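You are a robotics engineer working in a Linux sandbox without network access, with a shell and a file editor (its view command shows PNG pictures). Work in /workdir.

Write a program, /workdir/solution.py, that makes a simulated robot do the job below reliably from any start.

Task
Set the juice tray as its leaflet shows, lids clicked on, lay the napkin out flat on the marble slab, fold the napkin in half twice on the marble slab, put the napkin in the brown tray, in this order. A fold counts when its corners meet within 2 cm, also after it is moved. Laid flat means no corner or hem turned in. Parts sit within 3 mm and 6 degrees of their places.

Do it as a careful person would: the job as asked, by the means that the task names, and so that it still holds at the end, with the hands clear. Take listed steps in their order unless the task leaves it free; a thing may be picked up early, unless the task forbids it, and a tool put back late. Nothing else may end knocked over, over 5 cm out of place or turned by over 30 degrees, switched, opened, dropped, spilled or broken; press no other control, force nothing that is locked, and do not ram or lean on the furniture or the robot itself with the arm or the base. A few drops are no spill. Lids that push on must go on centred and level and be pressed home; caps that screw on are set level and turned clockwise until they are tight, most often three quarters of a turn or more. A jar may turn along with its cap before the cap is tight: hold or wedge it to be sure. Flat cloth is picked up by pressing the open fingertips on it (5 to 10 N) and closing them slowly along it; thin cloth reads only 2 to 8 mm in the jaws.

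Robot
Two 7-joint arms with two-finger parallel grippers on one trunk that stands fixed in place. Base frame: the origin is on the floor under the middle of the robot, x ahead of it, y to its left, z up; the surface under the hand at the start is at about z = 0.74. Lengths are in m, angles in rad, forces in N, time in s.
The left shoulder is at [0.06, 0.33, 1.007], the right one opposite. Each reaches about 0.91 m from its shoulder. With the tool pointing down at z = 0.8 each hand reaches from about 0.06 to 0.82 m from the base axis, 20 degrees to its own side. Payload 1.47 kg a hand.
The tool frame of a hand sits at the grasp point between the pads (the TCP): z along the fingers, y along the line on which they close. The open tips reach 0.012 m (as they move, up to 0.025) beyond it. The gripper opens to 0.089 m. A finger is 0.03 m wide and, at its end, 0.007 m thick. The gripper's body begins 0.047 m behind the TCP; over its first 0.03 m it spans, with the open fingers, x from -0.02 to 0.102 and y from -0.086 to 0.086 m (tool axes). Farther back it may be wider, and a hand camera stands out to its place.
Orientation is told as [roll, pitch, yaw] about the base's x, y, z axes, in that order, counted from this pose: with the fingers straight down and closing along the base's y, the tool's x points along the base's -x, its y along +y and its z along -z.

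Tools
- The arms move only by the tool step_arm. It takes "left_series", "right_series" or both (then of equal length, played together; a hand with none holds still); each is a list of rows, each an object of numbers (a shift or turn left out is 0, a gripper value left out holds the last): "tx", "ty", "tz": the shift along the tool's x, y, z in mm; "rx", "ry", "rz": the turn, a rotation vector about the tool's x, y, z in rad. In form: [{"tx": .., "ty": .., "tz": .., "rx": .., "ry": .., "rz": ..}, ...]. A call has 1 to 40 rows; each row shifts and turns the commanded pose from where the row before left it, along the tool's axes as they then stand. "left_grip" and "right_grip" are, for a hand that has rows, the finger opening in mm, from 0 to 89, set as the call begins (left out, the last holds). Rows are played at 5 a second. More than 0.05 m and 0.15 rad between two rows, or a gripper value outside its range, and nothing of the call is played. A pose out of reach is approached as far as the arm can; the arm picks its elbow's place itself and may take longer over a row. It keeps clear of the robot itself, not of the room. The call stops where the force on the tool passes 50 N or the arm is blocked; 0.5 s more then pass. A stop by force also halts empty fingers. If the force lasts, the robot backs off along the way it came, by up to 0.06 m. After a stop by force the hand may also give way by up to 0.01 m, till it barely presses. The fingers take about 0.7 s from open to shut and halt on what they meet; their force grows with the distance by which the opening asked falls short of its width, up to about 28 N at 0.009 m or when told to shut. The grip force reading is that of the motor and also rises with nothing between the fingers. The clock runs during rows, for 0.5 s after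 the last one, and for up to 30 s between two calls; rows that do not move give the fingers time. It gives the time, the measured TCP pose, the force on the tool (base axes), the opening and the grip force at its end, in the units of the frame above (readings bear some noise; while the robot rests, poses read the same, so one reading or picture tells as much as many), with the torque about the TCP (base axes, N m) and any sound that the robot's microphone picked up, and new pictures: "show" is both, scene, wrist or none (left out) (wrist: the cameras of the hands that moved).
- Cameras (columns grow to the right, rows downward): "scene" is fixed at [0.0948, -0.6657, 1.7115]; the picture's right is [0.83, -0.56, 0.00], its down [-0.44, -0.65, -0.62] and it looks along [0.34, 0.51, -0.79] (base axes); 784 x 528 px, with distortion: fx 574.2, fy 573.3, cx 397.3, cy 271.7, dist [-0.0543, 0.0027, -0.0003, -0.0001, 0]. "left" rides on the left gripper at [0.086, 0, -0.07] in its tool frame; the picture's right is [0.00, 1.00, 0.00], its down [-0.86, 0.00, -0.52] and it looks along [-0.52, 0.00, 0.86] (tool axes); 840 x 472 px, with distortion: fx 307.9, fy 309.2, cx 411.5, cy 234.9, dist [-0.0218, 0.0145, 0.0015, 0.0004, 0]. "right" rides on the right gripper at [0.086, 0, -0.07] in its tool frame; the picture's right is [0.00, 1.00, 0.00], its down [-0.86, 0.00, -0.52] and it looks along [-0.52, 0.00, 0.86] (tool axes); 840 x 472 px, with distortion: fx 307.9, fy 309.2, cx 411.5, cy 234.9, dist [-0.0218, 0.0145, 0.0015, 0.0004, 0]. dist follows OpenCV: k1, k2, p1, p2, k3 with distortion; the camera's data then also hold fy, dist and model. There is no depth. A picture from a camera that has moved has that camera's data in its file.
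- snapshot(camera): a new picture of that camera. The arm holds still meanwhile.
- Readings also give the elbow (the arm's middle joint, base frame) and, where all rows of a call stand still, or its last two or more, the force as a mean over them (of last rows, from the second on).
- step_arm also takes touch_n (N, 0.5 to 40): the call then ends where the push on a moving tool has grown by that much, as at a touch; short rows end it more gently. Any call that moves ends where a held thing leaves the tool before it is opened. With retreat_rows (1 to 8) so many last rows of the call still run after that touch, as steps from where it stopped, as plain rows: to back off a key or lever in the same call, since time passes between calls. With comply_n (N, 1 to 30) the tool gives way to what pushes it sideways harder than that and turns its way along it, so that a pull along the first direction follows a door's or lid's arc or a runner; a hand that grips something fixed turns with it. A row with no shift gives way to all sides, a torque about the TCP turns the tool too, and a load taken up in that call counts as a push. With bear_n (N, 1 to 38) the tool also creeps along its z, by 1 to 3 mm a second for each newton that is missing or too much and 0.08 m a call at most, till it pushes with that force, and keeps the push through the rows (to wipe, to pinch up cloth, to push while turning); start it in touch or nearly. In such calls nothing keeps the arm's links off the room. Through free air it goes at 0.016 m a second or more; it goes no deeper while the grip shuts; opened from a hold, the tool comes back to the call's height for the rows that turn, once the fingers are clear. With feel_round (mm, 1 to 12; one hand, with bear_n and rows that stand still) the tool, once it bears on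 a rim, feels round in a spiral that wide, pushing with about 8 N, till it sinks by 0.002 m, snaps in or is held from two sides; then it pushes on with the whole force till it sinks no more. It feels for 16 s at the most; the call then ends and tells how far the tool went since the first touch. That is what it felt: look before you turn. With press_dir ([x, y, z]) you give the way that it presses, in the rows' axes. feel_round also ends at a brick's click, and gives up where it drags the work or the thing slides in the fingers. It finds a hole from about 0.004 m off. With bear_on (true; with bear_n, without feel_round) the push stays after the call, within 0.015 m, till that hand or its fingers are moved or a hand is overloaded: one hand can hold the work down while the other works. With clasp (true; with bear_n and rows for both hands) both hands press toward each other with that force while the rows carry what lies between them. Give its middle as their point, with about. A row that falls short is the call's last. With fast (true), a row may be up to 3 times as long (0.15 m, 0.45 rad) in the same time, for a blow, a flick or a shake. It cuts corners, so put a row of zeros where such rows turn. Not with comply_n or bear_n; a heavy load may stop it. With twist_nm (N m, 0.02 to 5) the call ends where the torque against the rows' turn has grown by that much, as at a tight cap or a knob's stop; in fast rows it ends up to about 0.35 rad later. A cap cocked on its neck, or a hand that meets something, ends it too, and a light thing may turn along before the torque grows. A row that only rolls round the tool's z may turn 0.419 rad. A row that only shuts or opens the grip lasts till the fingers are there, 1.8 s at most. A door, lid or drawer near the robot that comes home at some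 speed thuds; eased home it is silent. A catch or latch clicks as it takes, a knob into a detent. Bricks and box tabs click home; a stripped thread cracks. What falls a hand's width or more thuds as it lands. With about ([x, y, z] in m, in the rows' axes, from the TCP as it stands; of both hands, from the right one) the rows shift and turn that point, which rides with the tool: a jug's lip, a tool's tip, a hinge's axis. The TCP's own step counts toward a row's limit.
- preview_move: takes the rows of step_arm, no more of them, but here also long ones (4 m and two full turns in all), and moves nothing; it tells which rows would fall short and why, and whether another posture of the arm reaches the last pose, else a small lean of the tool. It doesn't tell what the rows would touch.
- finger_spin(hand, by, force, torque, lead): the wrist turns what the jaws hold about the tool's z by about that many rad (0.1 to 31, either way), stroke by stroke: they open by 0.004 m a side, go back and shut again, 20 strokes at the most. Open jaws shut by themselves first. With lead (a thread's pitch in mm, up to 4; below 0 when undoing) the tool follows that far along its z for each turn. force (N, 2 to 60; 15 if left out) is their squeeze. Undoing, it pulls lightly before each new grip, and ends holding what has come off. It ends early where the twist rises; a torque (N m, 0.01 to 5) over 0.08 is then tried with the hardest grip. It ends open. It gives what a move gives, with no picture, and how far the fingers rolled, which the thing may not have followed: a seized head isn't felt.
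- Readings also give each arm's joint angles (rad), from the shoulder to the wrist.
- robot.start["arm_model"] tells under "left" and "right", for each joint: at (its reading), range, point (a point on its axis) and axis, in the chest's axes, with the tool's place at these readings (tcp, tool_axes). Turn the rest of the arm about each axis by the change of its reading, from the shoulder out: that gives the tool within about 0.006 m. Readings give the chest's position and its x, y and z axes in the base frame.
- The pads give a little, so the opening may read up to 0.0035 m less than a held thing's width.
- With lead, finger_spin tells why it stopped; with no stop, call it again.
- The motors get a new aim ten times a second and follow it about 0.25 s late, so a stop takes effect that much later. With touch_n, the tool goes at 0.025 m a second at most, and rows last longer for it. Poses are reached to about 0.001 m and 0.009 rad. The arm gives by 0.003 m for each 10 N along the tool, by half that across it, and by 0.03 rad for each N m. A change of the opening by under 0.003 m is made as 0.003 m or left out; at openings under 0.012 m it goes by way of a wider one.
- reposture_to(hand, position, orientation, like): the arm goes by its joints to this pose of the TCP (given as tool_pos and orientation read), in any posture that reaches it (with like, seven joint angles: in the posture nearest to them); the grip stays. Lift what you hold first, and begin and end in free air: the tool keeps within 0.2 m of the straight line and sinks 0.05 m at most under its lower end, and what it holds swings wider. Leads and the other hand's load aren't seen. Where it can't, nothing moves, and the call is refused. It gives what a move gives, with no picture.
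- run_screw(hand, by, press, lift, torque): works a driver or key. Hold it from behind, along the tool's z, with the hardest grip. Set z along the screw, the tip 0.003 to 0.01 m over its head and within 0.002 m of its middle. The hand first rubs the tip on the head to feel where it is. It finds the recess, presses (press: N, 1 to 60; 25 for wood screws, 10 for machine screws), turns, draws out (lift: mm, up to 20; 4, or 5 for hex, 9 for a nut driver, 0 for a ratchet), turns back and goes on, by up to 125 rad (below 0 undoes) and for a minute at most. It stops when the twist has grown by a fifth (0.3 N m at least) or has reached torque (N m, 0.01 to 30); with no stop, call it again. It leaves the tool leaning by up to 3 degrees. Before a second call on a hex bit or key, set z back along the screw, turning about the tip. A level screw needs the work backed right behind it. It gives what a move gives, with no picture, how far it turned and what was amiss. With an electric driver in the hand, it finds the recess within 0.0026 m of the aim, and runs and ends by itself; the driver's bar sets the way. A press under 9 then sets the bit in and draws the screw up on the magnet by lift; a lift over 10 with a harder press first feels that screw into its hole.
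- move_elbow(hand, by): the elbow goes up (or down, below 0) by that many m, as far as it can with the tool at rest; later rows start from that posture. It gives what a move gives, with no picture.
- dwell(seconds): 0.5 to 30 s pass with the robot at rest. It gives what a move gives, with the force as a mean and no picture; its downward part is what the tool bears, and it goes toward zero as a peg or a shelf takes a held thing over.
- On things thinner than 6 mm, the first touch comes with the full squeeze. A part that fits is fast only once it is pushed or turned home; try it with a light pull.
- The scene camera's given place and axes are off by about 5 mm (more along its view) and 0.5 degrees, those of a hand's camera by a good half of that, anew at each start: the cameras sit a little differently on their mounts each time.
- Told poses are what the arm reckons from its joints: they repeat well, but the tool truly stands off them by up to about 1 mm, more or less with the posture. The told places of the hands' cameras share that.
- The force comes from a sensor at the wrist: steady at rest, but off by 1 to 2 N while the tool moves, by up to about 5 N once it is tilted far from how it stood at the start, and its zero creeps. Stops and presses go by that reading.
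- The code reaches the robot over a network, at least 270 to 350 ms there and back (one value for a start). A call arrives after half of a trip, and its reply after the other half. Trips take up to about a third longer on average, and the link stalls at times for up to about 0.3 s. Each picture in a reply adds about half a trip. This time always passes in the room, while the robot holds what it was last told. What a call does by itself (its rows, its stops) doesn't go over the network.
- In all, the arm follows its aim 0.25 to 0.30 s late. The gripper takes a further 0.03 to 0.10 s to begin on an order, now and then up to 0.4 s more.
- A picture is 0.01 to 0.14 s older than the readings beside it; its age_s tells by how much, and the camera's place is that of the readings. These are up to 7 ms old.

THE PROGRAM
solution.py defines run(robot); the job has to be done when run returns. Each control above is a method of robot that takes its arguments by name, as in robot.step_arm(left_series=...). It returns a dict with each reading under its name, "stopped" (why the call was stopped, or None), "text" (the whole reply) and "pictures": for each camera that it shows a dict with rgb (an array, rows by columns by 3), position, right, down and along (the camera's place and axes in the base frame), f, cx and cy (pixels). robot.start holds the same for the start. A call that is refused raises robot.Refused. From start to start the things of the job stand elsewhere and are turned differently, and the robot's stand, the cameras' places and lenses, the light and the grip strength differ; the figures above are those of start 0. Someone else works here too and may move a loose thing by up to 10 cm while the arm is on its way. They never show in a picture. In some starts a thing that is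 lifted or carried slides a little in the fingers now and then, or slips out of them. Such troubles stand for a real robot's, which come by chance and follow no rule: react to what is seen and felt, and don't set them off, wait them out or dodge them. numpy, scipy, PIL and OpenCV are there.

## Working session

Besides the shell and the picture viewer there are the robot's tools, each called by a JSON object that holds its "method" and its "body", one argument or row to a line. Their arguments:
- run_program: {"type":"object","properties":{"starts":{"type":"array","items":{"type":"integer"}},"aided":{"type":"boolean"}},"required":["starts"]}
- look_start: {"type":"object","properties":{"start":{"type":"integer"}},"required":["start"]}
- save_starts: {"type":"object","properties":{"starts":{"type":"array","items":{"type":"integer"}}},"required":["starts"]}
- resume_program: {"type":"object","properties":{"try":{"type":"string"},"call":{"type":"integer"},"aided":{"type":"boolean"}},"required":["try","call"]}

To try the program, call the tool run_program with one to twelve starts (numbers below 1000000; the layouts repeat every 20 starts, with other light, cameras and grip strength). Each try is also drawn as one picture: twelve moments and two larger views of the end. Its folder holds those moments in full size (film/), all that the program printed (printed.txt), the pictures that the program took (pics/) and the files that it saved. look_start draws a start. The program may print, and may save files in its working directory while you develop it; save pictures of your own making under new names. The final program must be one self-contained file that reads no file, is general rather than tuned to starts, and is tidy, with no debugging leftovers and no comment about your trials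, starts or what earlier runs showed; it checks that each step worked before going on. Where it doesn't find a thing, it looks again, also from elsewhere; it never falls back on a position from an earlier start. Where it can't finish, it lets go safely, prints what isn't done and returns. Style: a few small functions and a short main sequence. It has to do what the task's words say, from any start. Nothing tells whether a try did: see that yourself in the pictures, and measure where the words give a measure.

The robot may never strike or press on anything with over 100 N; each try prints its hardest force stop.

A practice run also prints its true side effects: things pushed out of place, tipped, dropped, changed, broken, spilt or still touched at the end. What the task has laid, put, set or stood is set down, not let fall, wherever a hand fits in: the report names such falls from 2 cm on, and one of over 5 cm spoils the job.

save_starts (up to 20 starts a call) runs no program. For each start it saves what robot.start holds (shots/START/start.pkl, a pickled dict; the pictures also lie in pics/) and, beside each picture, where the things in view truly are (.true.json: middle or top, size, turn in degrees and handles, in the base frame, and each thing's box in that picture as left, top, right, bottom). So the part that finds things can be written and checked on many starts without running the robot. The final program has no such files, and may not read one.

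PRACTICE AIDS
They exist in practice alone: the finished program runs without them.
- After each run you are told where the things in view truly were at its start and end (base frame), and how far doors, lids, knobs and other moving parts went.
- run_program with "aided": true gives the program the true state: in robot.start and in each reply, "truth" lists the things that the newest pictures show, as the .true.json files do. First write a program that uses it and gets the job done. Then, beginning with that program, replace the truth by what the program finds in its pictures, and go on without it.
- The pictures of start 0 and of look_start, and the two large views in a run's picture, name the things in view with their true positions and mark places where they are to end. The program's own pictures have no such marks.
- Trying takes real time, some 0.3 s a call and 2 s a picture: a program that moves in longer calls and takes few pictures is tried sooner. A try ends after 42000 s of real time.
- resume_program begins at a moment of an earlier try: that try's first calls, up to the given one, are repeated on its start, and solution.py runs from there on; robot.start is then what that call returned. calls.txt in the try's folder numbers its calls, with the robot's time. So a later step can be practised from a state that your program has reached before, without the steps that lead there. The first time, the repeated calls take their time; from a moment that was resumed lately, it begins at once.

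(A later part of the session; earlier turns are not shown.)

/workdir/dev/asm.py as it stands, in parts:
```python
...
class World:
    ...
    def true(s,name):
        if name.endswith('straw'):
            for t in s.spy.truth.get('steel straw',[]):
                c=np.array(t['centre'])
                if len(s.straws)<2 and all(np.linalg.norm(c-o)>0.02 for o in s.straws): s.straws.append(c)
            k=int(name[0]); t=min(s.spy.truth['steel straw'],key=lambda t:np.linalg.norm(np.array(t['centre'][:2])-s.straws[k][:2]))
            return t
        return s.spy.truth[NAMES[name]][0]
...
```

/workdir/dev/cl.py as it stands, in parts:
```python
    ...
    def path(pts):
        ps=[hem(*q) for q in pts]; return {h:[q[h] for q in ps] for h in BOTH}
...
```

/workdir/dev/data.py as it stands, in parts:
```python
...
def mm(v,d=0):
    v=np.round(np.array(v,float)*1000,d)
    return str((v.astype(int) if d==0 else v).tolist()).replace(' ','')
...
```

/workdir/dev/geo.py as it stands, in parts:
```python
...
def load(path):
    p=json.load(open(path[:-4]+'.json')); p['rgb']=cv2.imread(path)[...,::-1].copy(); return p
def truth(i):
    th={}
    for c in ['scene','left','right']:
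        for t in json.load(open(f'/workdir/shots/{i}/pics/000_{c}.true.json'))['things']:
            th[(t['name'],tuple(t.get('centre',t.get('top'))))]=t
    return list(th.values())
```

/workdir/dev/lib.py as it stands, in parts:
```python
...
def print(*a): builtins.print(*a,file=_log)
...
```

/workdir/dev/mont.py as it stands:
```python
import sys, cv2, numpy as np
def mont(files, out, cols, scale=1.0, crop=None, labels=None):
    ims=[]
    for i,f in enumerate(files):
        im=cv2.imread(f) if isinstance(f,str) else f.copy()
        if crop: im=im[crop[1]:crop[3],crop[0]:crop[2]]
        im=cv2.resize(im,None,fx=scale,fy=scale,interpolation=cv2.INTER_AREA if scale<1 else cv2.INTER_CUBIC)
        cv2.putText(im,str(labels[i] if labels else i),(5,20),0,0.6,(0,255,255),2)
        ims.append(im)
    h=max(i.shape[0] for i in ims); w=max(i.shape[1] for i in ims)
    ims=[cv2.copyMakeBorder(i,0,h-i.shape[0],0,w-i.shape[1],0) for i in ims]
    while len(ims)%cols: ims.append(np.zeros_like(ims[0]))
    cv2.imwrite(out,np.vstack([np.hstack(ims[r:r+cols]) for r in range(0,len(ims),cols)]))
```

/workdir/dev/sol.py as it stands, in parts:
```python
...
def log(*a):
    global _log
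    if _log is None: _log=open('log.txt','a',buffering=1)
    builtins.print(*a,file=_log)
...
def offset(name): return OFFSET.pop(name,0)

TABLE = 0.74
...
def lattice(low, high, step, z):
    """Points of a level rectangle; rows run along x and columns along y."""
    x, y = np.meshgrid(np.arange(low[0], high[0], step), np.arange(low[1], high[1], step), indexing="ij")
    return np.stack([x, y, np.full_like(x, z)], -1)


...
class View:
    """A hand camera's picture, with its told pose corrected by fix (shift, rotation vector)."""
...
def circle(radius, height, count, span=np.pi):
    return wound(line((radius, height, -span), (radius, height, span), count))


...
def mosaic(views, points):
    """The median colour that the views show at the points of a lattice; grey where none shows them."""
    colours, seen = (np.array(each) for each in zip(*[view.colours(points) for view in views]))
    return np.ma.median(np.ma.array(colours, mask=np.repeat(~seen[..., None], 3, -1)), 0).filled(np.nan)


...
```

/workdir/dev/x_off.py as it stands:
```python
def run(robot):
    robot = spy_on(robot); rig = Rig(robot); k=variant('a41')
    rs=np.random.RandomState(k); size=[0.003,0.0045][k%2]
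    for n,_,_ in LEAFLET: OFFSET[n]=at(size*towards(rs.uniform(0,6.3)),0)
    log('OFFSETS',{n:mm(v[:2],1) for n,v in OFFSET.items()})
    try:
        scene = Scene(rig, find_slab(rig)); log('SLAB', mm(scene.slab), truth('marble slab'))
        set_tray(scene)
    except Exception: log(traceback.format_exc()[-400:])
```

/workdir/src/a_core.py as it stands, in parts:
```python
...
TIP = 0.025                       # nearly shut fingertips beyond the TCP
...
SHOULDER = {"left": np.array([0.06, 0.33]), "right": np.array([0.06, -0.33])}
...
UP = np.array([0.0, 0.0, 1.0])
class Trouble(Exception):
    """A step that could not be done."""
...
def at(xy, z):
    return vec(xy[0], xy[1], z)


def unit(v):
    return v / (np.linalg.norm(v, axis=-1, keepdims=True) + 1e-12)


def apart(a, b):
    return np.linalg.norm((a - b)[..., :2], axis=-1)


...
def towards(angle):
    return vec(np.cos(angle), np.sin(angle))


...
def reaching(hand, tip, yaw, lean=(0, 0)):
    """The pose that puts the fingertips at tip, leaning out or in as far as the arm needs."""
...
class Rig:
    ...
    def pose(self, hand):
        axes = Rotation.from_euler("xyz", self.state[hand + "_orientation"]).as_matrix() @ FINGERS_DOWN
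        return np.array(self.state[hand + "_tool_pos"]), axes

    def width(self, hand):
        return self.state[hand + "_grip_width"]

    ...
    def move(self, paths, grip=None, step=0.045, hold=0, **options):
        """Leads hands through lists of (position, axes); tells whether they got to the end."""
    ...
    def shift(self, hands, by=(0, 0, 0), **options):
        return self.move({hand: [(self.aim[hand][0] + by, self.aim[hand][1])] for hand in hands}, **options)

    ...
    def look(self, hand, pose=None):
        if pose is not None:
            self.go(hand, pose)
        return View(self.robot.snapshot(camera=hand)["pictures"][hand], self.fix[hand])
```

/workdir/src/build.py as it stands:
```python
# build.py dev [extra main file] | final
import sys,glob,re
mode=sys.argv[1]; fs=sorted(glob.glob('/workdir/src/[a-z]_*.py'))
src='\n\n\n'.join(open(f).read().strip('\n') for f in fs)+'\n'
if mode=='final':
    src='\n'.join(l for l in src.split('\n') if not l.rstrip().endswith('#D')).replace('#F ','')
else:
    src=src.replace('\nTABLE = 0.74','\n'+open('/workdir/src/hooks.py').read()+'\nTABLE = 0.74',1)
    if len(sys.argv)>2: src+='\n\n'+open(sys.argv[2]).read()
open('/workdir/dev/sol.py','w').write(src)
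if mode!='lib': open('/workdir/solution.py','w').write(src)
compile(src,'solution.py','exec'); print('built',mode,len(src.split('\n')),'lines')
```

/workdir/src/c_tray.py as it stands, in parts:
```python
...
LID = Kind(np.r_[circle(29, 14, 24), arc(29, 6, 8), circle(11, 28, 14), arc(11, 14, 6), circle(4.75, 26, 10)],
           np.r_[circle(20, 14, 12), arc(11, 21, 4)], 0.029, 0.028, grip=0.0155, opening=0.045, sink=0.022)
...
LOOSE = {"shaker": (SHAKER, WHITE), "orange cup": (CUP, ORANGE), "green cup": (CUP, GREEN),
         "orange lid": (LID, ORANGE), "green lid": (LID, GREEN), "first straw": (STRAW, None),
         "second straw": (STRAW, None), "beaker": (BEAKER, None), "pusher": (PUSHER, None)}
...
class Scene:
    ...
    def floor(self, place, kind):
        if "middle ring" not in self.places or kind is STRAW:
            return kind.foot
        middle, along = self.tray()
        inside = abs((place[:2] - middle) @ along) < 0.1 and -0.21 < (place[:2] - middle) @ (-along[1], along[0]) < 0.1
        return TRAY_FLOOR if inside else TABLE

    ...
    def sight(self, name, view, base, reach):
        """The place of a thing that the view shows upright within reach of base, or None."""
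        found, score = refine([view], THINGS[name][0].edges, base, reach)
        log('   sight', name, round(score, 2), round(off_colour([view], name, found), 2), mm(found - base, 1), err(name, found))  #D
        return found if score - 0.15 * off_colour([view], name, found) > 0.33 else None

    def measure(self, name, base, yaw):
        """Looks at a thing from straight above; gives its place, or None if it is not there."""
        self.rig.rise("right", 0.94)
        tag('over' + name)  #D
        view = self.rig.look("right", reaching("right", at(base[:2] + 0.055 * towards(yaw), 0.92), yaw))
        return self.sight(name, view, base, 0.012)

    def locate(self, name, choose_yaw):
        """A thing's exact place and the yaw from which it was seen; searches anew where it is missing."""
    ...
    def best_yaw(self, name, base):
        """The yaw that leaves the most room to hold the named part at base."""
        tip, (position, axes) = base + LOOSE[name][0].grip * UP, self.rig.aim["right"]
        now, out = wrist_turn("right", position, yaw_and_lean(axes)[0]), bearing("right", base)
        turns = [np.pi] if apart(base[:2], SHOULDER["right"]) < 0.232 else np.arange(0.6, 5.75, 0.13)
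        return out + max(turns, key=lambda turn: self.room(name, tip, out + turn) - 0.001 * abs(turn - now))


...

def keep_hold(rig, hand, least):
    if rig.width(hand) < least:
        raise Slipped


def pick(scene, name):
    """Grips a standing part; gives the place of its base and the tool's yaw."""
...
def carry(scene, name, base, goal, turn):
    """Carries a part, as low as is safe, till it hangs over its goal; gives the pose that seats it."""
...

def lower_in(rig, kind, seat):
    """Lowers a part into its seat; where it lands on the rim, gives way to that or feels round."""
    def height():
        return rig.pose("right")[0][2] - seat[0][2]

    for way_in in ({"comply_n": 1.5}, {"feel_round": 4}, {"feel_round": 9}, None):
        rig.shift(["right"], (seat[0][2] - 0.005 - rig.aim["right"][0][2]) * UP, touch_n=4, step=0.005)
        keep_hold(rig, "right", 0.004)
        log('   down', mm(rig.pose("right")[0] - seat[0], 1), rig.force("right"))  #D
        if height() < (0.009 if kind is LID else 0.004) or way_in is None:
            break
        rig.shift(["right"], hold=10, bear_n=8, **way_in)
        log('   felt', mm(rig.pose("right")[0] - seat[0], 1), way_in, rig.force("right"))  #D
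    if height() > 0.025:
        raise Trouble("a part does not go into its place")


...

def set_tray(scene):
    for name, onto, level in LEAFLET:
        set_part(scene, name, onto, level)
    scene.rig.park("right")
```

```bash
cd /workdir; grep -n "green lid" runs/041_start14/log.txt | head -20 | cut -c1-160; grep -n "pic" runs/041_start14/calls.log | tail -32 | head -12; head -3 runs/041_start26/log.txt | cut -c1-400; head -3 runs/041_start31/log.txt | cut -c1-400; grep -n -A14 "sight middle ring" runs/041_start31/log.txt | cut -c1-220|head -50; cat dev/pv.py
```

```text
2:OFFSETS {'shaker': '[-2.8,1.2]', 'orange cup': '[3.0,0.5]', 'green cup': '[-2.8,-0.9]', 'orange lid': '[-2.8,1.2]', 'green lid': '[-2.6,1.4]', 'first straw': 
12:   choose green lid 0.36 [220,-262,740] err[3,-1] [0.12 0.23]
51:   sight green lid 0.2 0.14 [0.1,-0.3,0.0] err[3,-1]
52:   choose green lid 0.5 [220,-262,740] err[3,-1] [0.02 0.07]
53:   sight green lid 0.2 0.13 [-0.1,-0.1,0.0] err[3,-1]
55:   choose green lid 0.37 [222,-262,740] err[5,-1] [0.1  0.15]
60:   sight green lid 0.24 0.13 [-2.2,-0.3,0.0] err[3,-1]
62:   choose green lid 0.33 [220,-264,740] err[3,-3] [0.13 0.24]
67:   sight green lid 0.15 0.11 [-0.1,1.7,0.0] err[3,-1]
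69:   choose green lid 0.26 [220,-264,740] err[3,-3] [0.02 0.21]
74:   sight green lid 0.17 0.12 [-0.1,2.2,0.0] err[3,-1]
76:   choose green lid 0.38 [222,-262,740] err[5,-1] [0.09 0.22]
88:<run_path>.Trouble: the green lid was not found standing
86:[86] pic p024_r_overgreencup
89:[89] pic p025_r_neargreencup
99:[99] pic p026_r_overgreencup
102:[102] pic p027_r_overorangecup
105:[105] pic p028_r_overorangelid
108:[108] pic p029_r_nearorangelid
121:[121] pic p030_r_overorangelid
124:[124] pic p031_r_overgreencup
127:[127] pic p032_r_overgreenlid
130:[130] pic p033_r_searchgreenlid
132:[132] pic p034_r_searchgreenlid
134:[134] pic p035_r_searchgreenlid
VARIANT 3
OFFSETS {'shaker': '[-4.3,-1.5]', 'orange cup': '[-1.1,-4.4]', 'green cup': '[-1.2,4.3]', 'orange lid': '[-4.5,-0.3]', 'green lid': '[3.6,-2.8]', 'first straw': '[3.6,-2.7]', 'second straw': '[3.2,3.2]'}
   mount [1.9,-3.1,-1.1,0.4,3.0,0.9] n 953 res 0.15
VARIANT 1
OFFSETS {'shaker': '[-3.9,2.2]', 'orange cup': '[-0.8,-4.4]', 'green cup': '[4.5,0.0]', 'orange lid': '[-1.5,4.3]', 'green lid': '[2.7,3.6]', 'first straw': '[3.8,2.5]', 'second straw': '[1.7,4.1]'}
   mount [1.9,2.2,0.1,-2.5,1.0,0.0] n 871 res 0.15
17:   sight middle ring 0.77 0.0 [1.3,-0.6,0.0] 
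18-   sight shaker 0.59 0.11 [-0.5,-0.3,0.0] err[-2,0]
19-   sight shaker 0.67 0.2 [0.1,-0.3,0.0] err[-2,-1]
20-   gripped shaker 29.6 [-0.5,0.4,-1.0] room -30
21-   down [0.1,0.4,9.8] [-0.7  0.2  0.6]
22-   felt [1.7,0.3,9.4] {'comply_n': 1.5} [0.1 0.4 7.4]
23-   down [0.6,0.0,9.1] [-0.5  0.3  0.9]
24-[56] t=147 bear_n=8 feel_round=4 |r [536,-295,811] F[2.9, -0.4, 9.0] w29.6 g26  {'the right tool went since the first touch': [-0.0041, -0.0044, -0.0005]} W261
25-   felt [-3.1,-3.9,8.6] {'feel_round': 4} [ 2.9 -0.4  9. ]
26-   down [-3.3,-4.0,8.5] [-1.   0.3  1. ]
27-[58] t=165 bear_n=8 feel_round=9 |r [534,-289,810] F[-3.0, -1.3, 7.3] w29.6 g26  {'the right tool went since the first touch': [-0.0019, 0.0061, -0.0002]} W308
28-   felt [-5.0,1.9,8.2] {'feel_round': 9} [-3.  -1.3  7.3]
29-   down [-3.9,2.6,8.4] [-0.6  0.2 -0.4]
30-   sight shaker 0.47 0.27 [2.0,-2.0,0.0] err[14,-8]
31-   SET shaker 0 [2.0,-2.0] true[531,-287,783] t0
# pv.py RUNGLOB PICGLOB cols scale  -> m1.png of pkl pictures
import sys,glob,pickle,cv2
from mont import mont
fs=[]
for r in sys.argv[1].split(','):
  for d in sorted(glob.glob('/workdir/runs/'+r+('' if 'start' in r else '*'))):
    for g in sys.argv[2].split(','): fs+=sorted(glob.glob(d+'/'+g+'*.pkl'))
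ims=[cv2.imdecode(pickle.load(open(f,'rb'))['rgb'],1) for f in fs]
mont(ims,'/workdir/dev/m1.png',int(sys.argv[3]),float(sys.argv[4]),labels=[f.split('/')[3]+' '+f.split('/')[4][:-4] for f in fs])
```

```bash
cd /workdir/dev; python pv.py 041_start14 'p032,p033,p034,p035' 2 0.8; grep -A3 "\[124\]" ../runs/041_start14/calls.log | cut -c1-200; head -30 ../runs/041_start31/log.txt | grep -n shaker | cut -c1-200
```

```text
[124] pic p031_r_overgreencup
[125] t=262  |r [458,-193,945] F[-0.3, 0.1, -0.3] w41.6 g0   W503
[126] t=265  |r [179,-279,943] F[-0.5, 0.5, -0.4] w41.6 g0   W506
[127] pic p032_r_overgreenlid
2:OFFSETS {'shaker': '[-3.9,2.2]', 'orange cup': '[-0.8,-4.4]', 'green cup': '[4.5,0.0]', 'orange lid': '[-1.5,4.3]', 'green lid': '[2.7,3.6]', 'first straw': '[3.8,2.5]', 'second straw': '[1.7,4.1]'}
8:   choose shaker 0.35 [726,-390,740] err[-2,0] [0.21 0.21]
18:   sight shaker 0.59 0.11 [-0.5,-0.3,0.0] err[-2,0]
19:   sight shaker 0.67 0.2 [0.1,-0.3,0.0] err[-2,-1]
20:   gripped shaker 29.6 [-0.5,0.4,-1.0] room -30
30:   sight shaker 0.47 0.27 [2.0,-2.0,0.0] err[14,-8]
```

View /workdir/dev/m1.png

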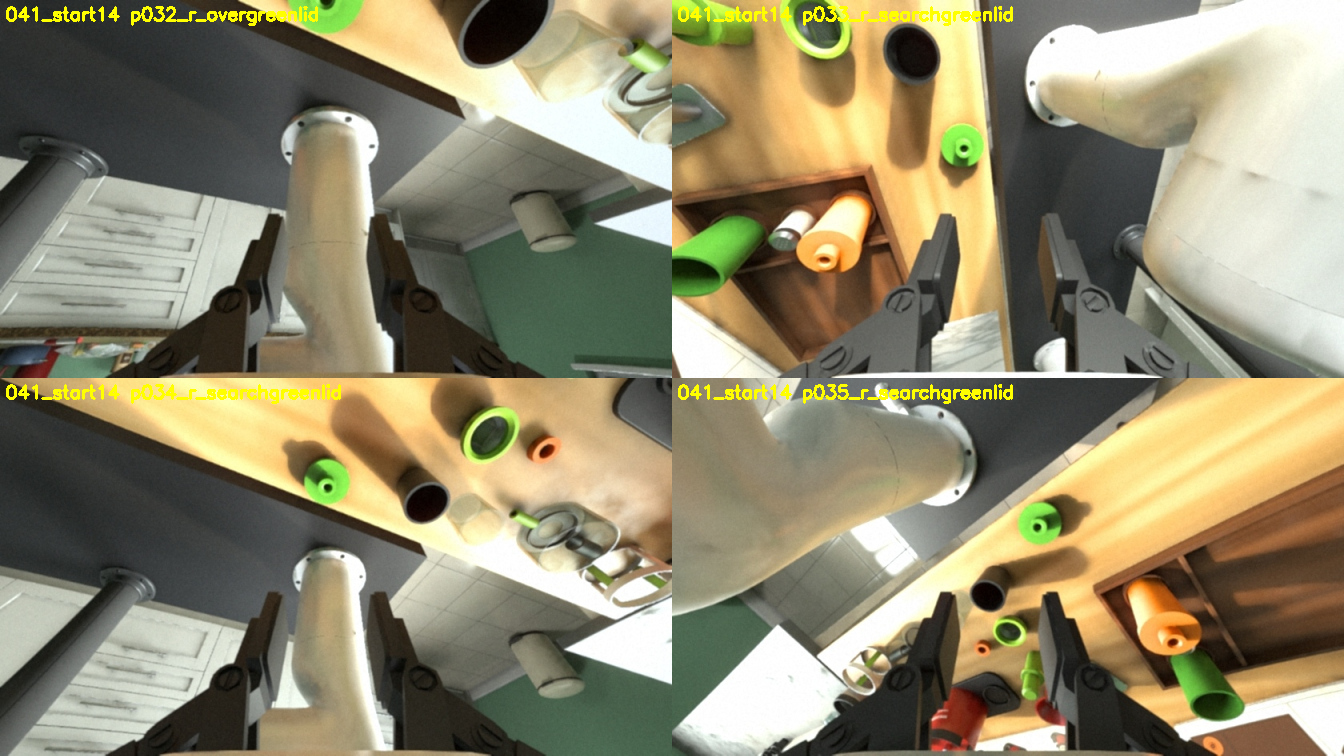

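```bash
cd /workdir; python - <<'EOF'
import re
p='src/c_tray.py'; s=open(p).read()
s=s.replace('''        view = self.rig.look("right", reaching("right", at(base[:2] + 0.055 * towards(yaw), 0.92), yaw))
        return self.sight(name, view, base, 0.012)''','''        tip = base[:2] + 0.055 * towards(yaw)
        tip += max(0.235 - apart(tip, SHOULDER["right"]), 0) * unit(tip - SHOULDER["right"])
        return self.sight(name, self.rig.look("right", reaching("right", at(tip, 0.92), yaw)), base, 0.012)''')
a=s.index('def lower_in('); b=s.index('def set_tray(')
s=s[:a]+'''def lower(rig, kind, position, axes):
    """Lowers a part till it rests, giving way where it lands on a slope; gives its height over position."""
    clear = position + kind.sink * UP
    rig.move({"right": [(at(rig.aim["right"][0], clear[2]), axes), (clear, axes)]}, step=0.025)
    for give_way in (True, False):
        rig.shift(["right"], (position[2] - 0.005 - rig.aim["right"][0][2]) * UP, touch_n=4, step=0.005)
        keep_hold(rig, "right", 0.004)
        height = rig.pose("right")[0][2] - position[2]
        log('   down', mm(rig.pose("right")[0] - position, 1), rig.force("right"))  #D
        if height < 0.004 or kind is LID or not give_way:
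            return height
        rig.shift(["right"], hold=10, bear_n=8, comply_n=1.5)


def click_on(rig, snaps):
    """Presses a lid ever harder till it is heard to snap home; tells whether it did."""
    for force in (12, 24, 38):
        if rig.snaps == snaps:
            rig.shift(["right"], hold=8, bear_n=force, comply_n=2)
    rig.shift(["right"], 0.0003 * rig.force("right")[2] * UP)
    return rig.snaps > snaps


def fit_in(rig, kind, position, axes):
    """Seats a part, tapping round its place till it clicks or sinks; tells whether it is home."""
    heights, snaps = [], rig.snaps
    for nudge in NUDGES:
        heights.append(lower(rig, kind, position + nudge, axes))
        if kind is LID:
            if click_on(rig, snaps):
                return True
        elif heights[-1] < 0.004 or heights[-1] < max(heights) - 0.006:
            return True
        elif np.ptp(heights) > 0.006:
            if lower(rig, kind, position + NUDGES[np.argmin(heights)], axes) < min(heights) + 0.003:
                return True
    return False


def set_part(scene, name, onto, level):
    """Puts one part in its place and checks that it sits there; one that will not go in is put back."""
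    rig, kind, covered = scene.rig, LOOSE[name][0], False
    for _ in range(5):
        if not covered:
            target, yaw = scene.locate(onto, lambda place: scene.best_yaw(name, at(place, level)))
        goal, home = at(target, level), False
        base, first_yaw = pick(scene, name)
        try:
            home = fit_in(rig, kind, *carry(scene, name, base, goal + offset(name), yaw - first_yaw))  #D
            #F home = fit_in(rig, kind, *carry(scene, name, base, goal, yaw - first_yaw))
            if not home:
                hanging = goal + (rig.pose("right")[0][2] - goal[2] - kind.grip - TIP) * UP
                lower(rig, kind, *carry(scene, name, hanging, base, first_yaw - yaw))
        except Slipped:
            log('   SLIPPED', name, mm(rig.pose("right")[0]))  #D
            print(f"The {name} slipped out of the fingers.")
        let_go = rig.pose("right")[0]
        rig.shift(["right"], grip=max(rig.width("right"), 2 * kind.radius * (kind is not LID)) + 0.02, hold=1)
        found = scene.measure(name, goal, yaw)
        covered = found is not None
        scene.places[name] = found if covered else at(let_go, scene.floor(let_go, kind))
        log('   SET', name, home, None if found is None else mm((found - target)[:2], 1), truth(name, goal))  #D
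        if home and covered and apart(found, goal) < 0.008:
            scene.set.append(name)
            return
    raise Trouble(f"the {name} does not sit in its place")


'''+s[b:]
s=s.replace('''def keep_hold(rig, hand, least):''','''NUDGES = [at(size * towards(2 * np.pi * i / count), 0)
          for size, count in ((0, 1), (0.0025, 5), (0.005, 9)) for i in range(count)]


def keep_hold(rig, hand, least):''')
open(p,'w').write(s)
EOF
sed -i "s/variant('a41')/variant('a42')/" dev/x_off.py; python src/build.py dev dev/x_off.py; cat dev/data.py dev/geo.py dev/mont.py; ls runs | tr '\n' ' ' | cut -c1-3000
```

```text
built dev 761 lines
import sys,glob,pickle,os; sys.path.insert(0,'/workdir/dev')
from core import *
np.set_printoptions(precision=4,suppress=True,linewidth=200)
def mm(v,d=0):
    v=np.round(np.array(v,float)*1000,d)
    return str((v.astype(int) if d==0 else v).tolist()).replace(' ','')
def loadpic(fn):
    p=pickle.load(open(fn,'rb')); p['rgb']=cv2.imdecode(p['rgb'],1)[...,::-1].copy(); p['name']=fn.split('/')[-2]+'/'+fn.split('/')[-1][:-4]; return p
def files(run,g): return sorted(glob.glob(f'/workdir/runs/{run}/*{g}*.pkl'))
RUNS=['038_start0']+[f'039_start{i}' for i in range(1,13)]+['038_start14']
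def fix_of(run,h='r'):
    fn=f'/workdir/runs/{run}/fix_{h}.npy'
    if not os.path.exists(fn):
        from calib import fit_camera
        np.save(fn,fit_camera([loadpic(f) for f in files(run,h+'_marble')],(0.43,0.2)))
    return np.load(fn)
def views(run,g,V=None): return [(V or View)(loadpic(f),fix_of(run,f.split('/')[-1][4])) for f in files(run,g)]
def tr(v,name): return [t for t in v.picture['truth'] or [] if t['name']==name]
def crop(v,centre,half_px,scale,draw=[]):
    u=v.pixels(np.array(centre)); M=np.array([[scale,0,-(u[0]-half_px)*scale],[0,scale,-(u[1]-half_px)*scale]])
    im=cv2.warpAffine(v.rgb[...,::-1].copy(),M,(int(2*half_px*scale),)*2,flags=cv2.INTER_CUBIC)
    for pts,col in draw:
        for q in v.pixels(pts).reshape(-1,2): cv2.circle(im,tuple(np.round((M@np.r_[q,1])*16).astype(int)),16,col,-1,cv2.LINE_AA,4)
    return im
def ring(c,r,z,n=36):
    a=np.linspace(0,2*np.pi,n,endpoint=False); return np.c_[c[0]+r*np.cos(a),c[1]+r*np.sin(a),np.full(n,z)]
import numpy as np, cv2, json, pickle
def project(pic,P):
    P=np.asarray(P,float); d=P-np.array(pic['position'])
    z=d@np.array(pic['along']); x=d@np.array(pic['right'])/z; y=d@np.array(pic['down'])/z
    k1,k2,p1,p2,k3=pic['dist']; r2=x*x+y*y; g=1+k1*r2+k2*r2**2+k3*r2**3
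    u=(x*g+2*p1*x*y+p2*(r2+2*x*x))*pic['f']+pic['cx']; v=(y*g+p1*(r2+2*y*y)+2*p2*x*y)*pic['fy']+pic['cy']
    return np.stack([u,v],-1)
def ortho(pic,c,half,z,res=0.001):
    n=int(2*half/res); a=(half-np.arange(n)*res)
    X,Y=np.meshgrid(c[0]+a,c[1]+a,indexing='ij')
    uv=project(pic,np.stack([X,Y,np.full_like(X,z)],-1)).astype(np.float32)
    return cv2.remap(pic['rgb'],uv[...,0],uv[...,1],cv2.INTER_LINEAR)
def load(path):
    p=json.load(open(path[:-4]+'.json')); p['rgb']=cv2.imread(path)[...,::-1].copy(); return p
def truth(i):
    th={}
    for c in ['scene','left','right']:
        for t in json.load(open(f'/workdir/shots/{i}/pics/000_{c}.true.json'))['things']:
            th[(t['name'],tuple(t.get('centre',t.get('top'))))]=t
    return list(th.values())
import sys, cv2, numpy as np
def mont(files, out, cols, scale=1.0, crop=None, labels=None):
    ims=[]
    for i,f in enumerate(files):
        im=cv2.imread(f) if isinstance(f,str) else f.copy()
        if crop: im=im[crop[1]:crop[3],crop[0]:crop[2]]
        im=cv2.resize(im,None,fx=scale,fy=scale,interpolation=cv2.INTER_AREA if scale<1 else cv2.INTER_CUBIC)
        cv2.putText(im,str(labels[i] if labels else i),(5,20),0,0.6,(0,255,255),2)
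        ims.append(im)
    h=max(i.shape[0] for i in ims); w=max(i.shape[1] for i in ims)
    ims=[cv2.copyMakeBorder(i,0,h-i.shape[0],0,w-i.shape[1],0) for i in ims]
    while len(ims)%cols: ims.append(np.zeros_like(ims[0]))
    cv2.imwrite(out,np.vstack([np.hstack(ims[r:r+cols]) for r in range(0,len(ims),cols)]))
002_start0 003_start7 004_start2 004_start7 005_start7 006_start7 007_start7 008_start7 009_start7 010_start7 011_start7 012_start7 013_start7 014_start0 014_start14 014_start15 014_start3 015_start0 015_start14 015_start15 015_start8 016_start7 017_start7 018_start7 019_start7 020_start7 021_start7 022_start7 023_start0 023_start15 023_start8 024_start0 025_start8 026_start0 027_start0 028_start0 029_start0 030_start0 031_start0 032_start0 033_start0 034_start0 035_start0 036_start0 037_start0 038_start0 038_start14 039_start1 039_start10 039_start11 039_start12 039_start2 039_start3 039_start4 039_start5 039_start6 039_start7 039_start8 039_start9 040_start14 040_start22 040_start26 040_start27 040_start31 040_start33 040_start35 040_start36 040_start37 040_start38 041_start14 041_start26 041_start27 041_start31 
```

```bash
cd /workdir/dev; cat > n1.py <<'EOF'
import sys,glob,pickle,json,os
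import sol
from sol import *
from mont import mont
def loadpic(fn):
    p=pickle.load(open(fn,'rb')); p['rgb']=cv2.imdecode(p['rgb'],1)[...,::-1].copy(); return p
def tru(i):
    th={}
    for c in ['scene','left','right']:
        for t in json.load(open(f'/workdir/shots/{i}/pics/000_{c}.true.json'))['things']: th[t['name']]=t
    return th
def marble(run,h='l'): return [View(loadpic(f),np.zeros(6)) for f in sorted(glob.glob(f'/workdir/runs/{run}/*_{h}_marble.pkl'))]
RUNS={int(d.split('start')[1])%20:os.path.basename(d) for d in sorted(glob.glob('/workdir/runs/03[89]*')+glob.glob('/workdir/runs/040*'))}
if __name__=='__main__':
    ims=[];ls=[]
    for k,run in sorted(RUNS.items()):
        th=tru(k); S=np.array(th['marble slab']['top'][:2] if 'top' in th['marble slab'] else th['marble slab']['centre'][:2])
        nap=[t for n,t in th.items() if 'napkin' in n][0]
        if k==0: print(nap)
        vs=marble(run,'l')+marble(run,'r')
        pts=lattice(S+(-0.2,-0.25),S+(0.45,0.3),0.002,TABLE+0.005)
        top=np.nan_to_num(mosaic(vs,pts)).astype(np.uint8)[...,::-1].copy()
        for i,c in enumerate(nap['own_corners']):
            q=((np.array(c[:2])-pts[0,0,:2])/0.002)[::-1]; cv2.circle(top,tuple(q.astype(int)),2,(0,0,255),-1)
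        ims.append(top[::-1,::-1].copy()); ls.append(k)
    mont(ims,'m1.png',5,1.0,labels=ls)
EOF
python n1.py
```

```text
{'name': 'napkin', 'centre': [0.685, 0.177, 0.759], 'corners': [[0.567, 0.216, 0.746], [0.644, 0.035, 0.741], [0.79, 0.143, 0.745], [0.746, 0.246, 0.766]], 'top_z': 0.801, 'own_corners': [[0.785, 0.207, 0.744], [0.773, 0.114, 0.741], [0.644, 0.035, 0.741], [0.612, 0.262, 0.741]], 'lies_open': 0.4, 'box': [831, 365, 848, 422]}
```

View /workdir/dev/m1.png

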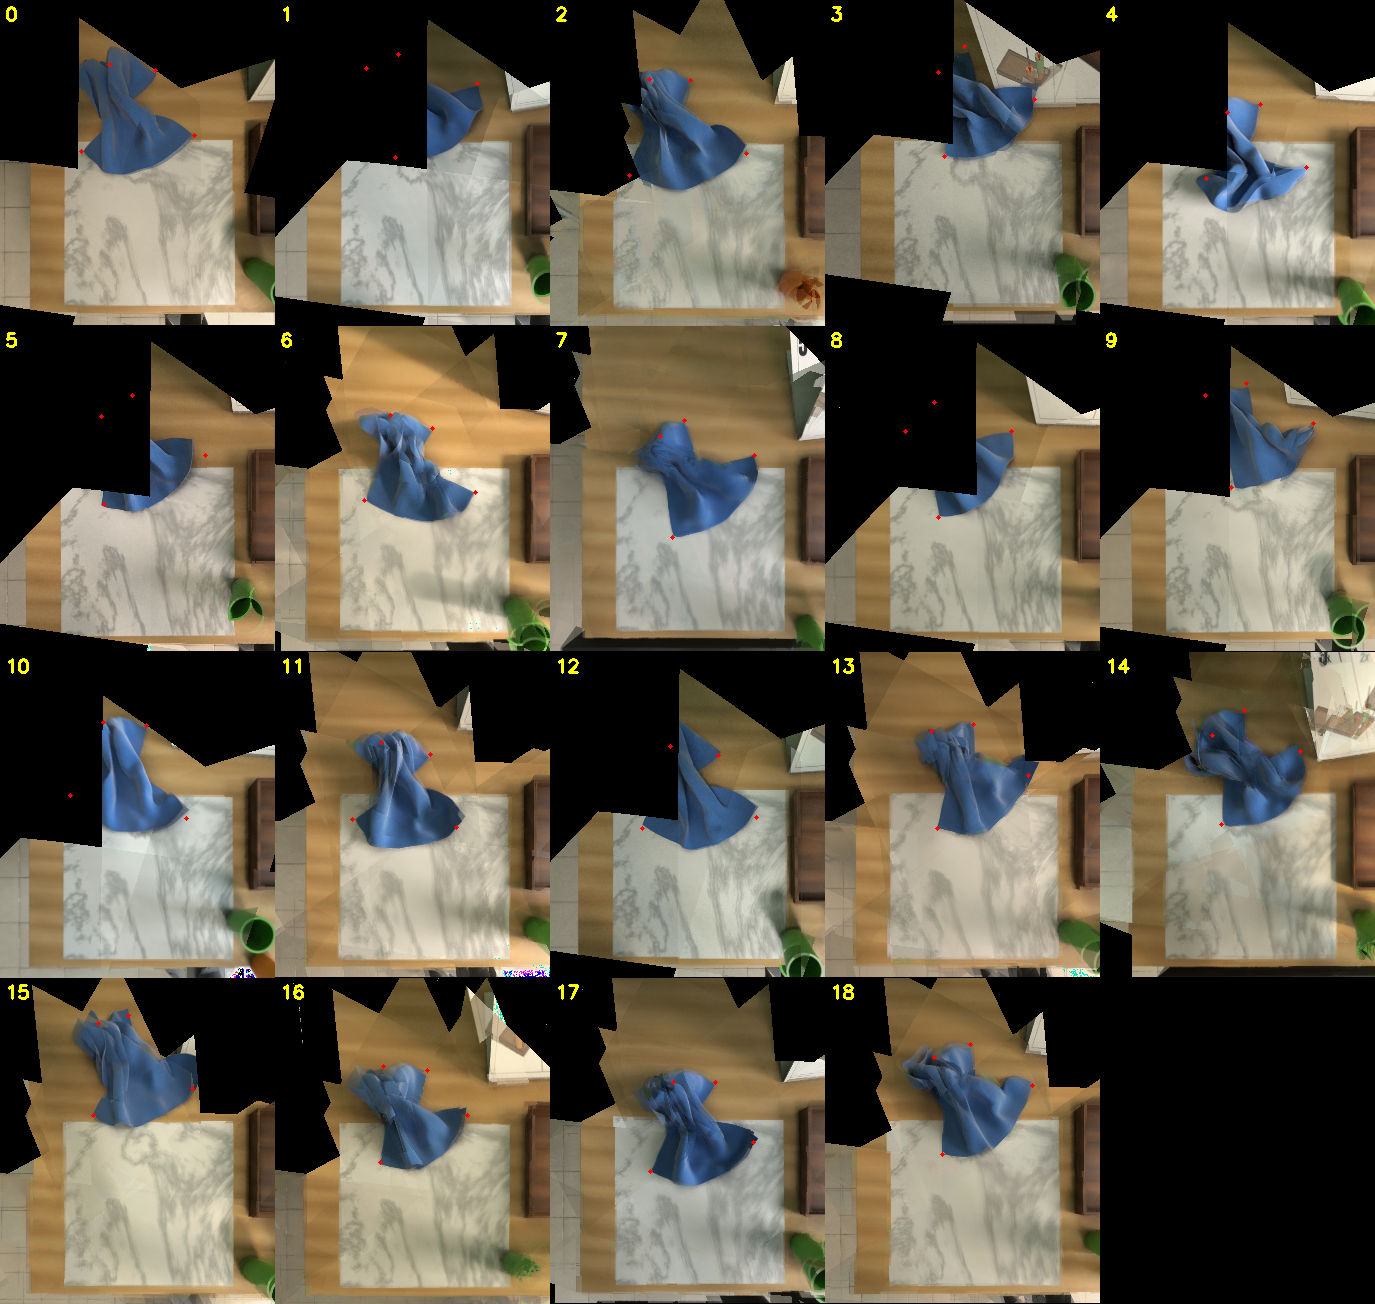

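```bash
cd /workdir; cat runs/023_start0/solution.py | cut -c1-220 | tail -n 45; echo -----; tail -n 25 runs/024_start0/solution.py | cut -c1-220; echo ----; cut -c1-200 runs/023_start8/log.txt | grep -v "^\[" | head -30
```

```text
import sys; sys.path.insert(0,'/workdir/dev')
from cl import *
def run(robot):
    spy=Spy(robot,False); rig=Rig(spy); var=variant('a23')
    S=np.array(spy.truth['marble slab'][0]['top'])[:2]; c=spy.nap()[:,:2]
    W=0.048; IN=0.036
    d=heading(c[2]-c[3])+0.75
    p=c[3]+IN*towards(d); yl=d+np.pi/2
    above(rig,'left',p,yl)
    pinch(rig,{'left':(p,yl)},W)
    YL,YR=0.785,2.356
    rig.move({'left':[reaching('left',at(p,TABLE+0.05),yl),reaching('left',at(S+vec(-0.08,0.12),TABLE+0.05),YL)]},step=0.025)
    above(rig,'right',S+vec(0.0,-0.15),1.57,0.2); rig.look('right'); c=spy.nap()[:,:2]
    d=heading(c[1]-c[2])+0.75; p=c[2]+IN*towards(d); yr=d+np.pi/2
    above(rig,'right',p,yr)
    pinch(rig,{'right':(p,yr)},W)
    def hem(x,h,half,lean=0): return {'left':reaching('left',at(S+vec(x,half),TABLE+h),YL,(lean,-lean)),'right':reaching('right',at(S+vec(x,-half),TABLE+h),YR,(lean,lean))}
    def path(pts):
        ps=[hem(*q) for q in pts]; return {h:[q[h] for q in ps] for h in BOTH}
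    rig.move(path([(-0.03,0.12,0.095),(0.05,0.22,0.095),(0.1,0.29,0.095),(0.19,0.29,0.095)]),step=0.025,hold=3); spy.nap()
    for half in (0.10,0.105,0.11):
        rig.move(path([(0.19,0.29,half)]),hold=2); t=(rig.force('right')-rig.force('left'))[1]/2; log(half,t)
        if t>1.2: break
    spy.nap('hang'); log('call',spy.n)
    lay=[(0.19,0.25,half),(0.14,0.225,half),(0.09,0.18,half),(0,0.08,half)]
    out={'left':vec(-1,1,0)*0.707,'right':vec(-1,-1,0)*0.707}
    if var==0:
        rig.move(path(lay+[(-0.05,0.035,half),(-0.08,0.015,half),(-0.085,0.005,half)]),step=0.02)
        rig.shift(BOTH,hold=3,bear_n=3); spy.nap('down')
        for g in (0.017,0.034,0.05):
            rig.move({h:[(rig.aim[h][0]+0.01*out[h],rig.aim[h][1])] for h in BOTH},grip=g,step=0.005,bear_n=3); log(stt(rig,BOTH),rig.force('left'))
    else:
        lean=[0,0,0.35][var]
        rig.move(path(lay+[(-0.08,0.035,half,lean)]),step=0.02); spy.nap('down')
        rig.move({h:[(rig.aim[h][0]+0.03*out[h],rig.aim[h][1])] for h in BOTH},grip=0.05,step=0.01)
    rig.shift(BOTH,(0,0,0.08))
    above(rig,'right',S+vec(-0.1,-0.4),1.57,0.22)
    toplook(rig,spy,S,'flat')
-----
import sys; sys.path.insert(0,'/workdir/dev')
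from cl import *
def run(robot):
    spy=Spy(robot,False); rig=Rig(spy)
    S=np.array(spy.truth['marble slab'][0]['top'])[:2]; c=spy.nap()[:,:2]
    for k in range(2):
        L=c[0]+vec(-0.025,-0.03); R=c[1]+vec(-0.025,0.03)
        if k==0: above(rig,'left',L,4.712,0.06); above(rig,'right',R,1.571,0.06)
        drag(rig,{'left':(L,4.712,vec(0.035,0.01)),'right':(R,1.571,vec(0.035,0.004))}); c=spy.nap()[:,:2]
    above(rig,'right',S+vec(-0.1,-0.4),1.57,0.22)
    toplook(rig,spy,S,'flat')
----
VARIANT 0
   napkin  [[705,415,751],[761,356,741],[705,202,741],[531,348,741]] open 0.41 top 0.79
   napkin  [[555,480,741],[671,354,741],[462,178,741],[383,401,774]] open 0.71 top 0.807
   napkin  [[678,376,806],[657,129,821],[655,182,1025],[651,376,1014]] open 0.17 top 1.047
0.1 0.0
0.105 -0.04999999999999999
0.11 0.1
   napkin hang [[683,377,806],[667,121,820],[655,167,1025],[654,388,1014]] open 0.17 top 1.047
call 19
   napkin down [[588,409,741],[606,139,741],[377,164,741],[395,381,741]] open 0.86 top 0.762
l:w17.2,g0,z769,F0.8 r:w16.8,g0,z767,F3.6 t56.4 [-0.2 -0.6  0.8]
l:w34.4,g0,z767,F1.8 r:w34.0,g0,z767,F2.2 t57.8 [ 0.6 -0.6  1.8]
l:w50.4,g0,z766,F0.6 r:w50.0,g0,z765,F0.2 t59.1 [-0.1 -0.5  0.6]
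   napkin flat [[581,414,741],[608,144,741],[338,128,742],[384,387,741]] open 0.91 top 0.762
```

```bash
cd /workdir/dev; ls ../runs/023_start8 ../runs/035_start0 ../runs/037_start0 | tr '\n' ' '; python pv.py 023_start8,023_start15,023_start0 'p' 2 0.8
```

```text
../runs/023_start8: calls.txt film film.png log.txt p01_r.pkl p02_l_flat.pkl pics printed.txt solution.py  ../runs/035_start0: calls.txt film film.png log.txt p01_l_over.pkl p02_l_at.pkl p03_l_at.pkl p04_l_turned.pkl p05_l_fold2.pkl pics printed.txt solution.py  ../runs/037_start0: calls.txt film film.png log.txt p01_l_over.pkl p02_l_at.pkl p03_l_at.pkl p04_l_at.pkl p05_l_hang.pkl p06_l_laid.pkl p07_l_tray.pkl pics printed.txt solution.py 
```

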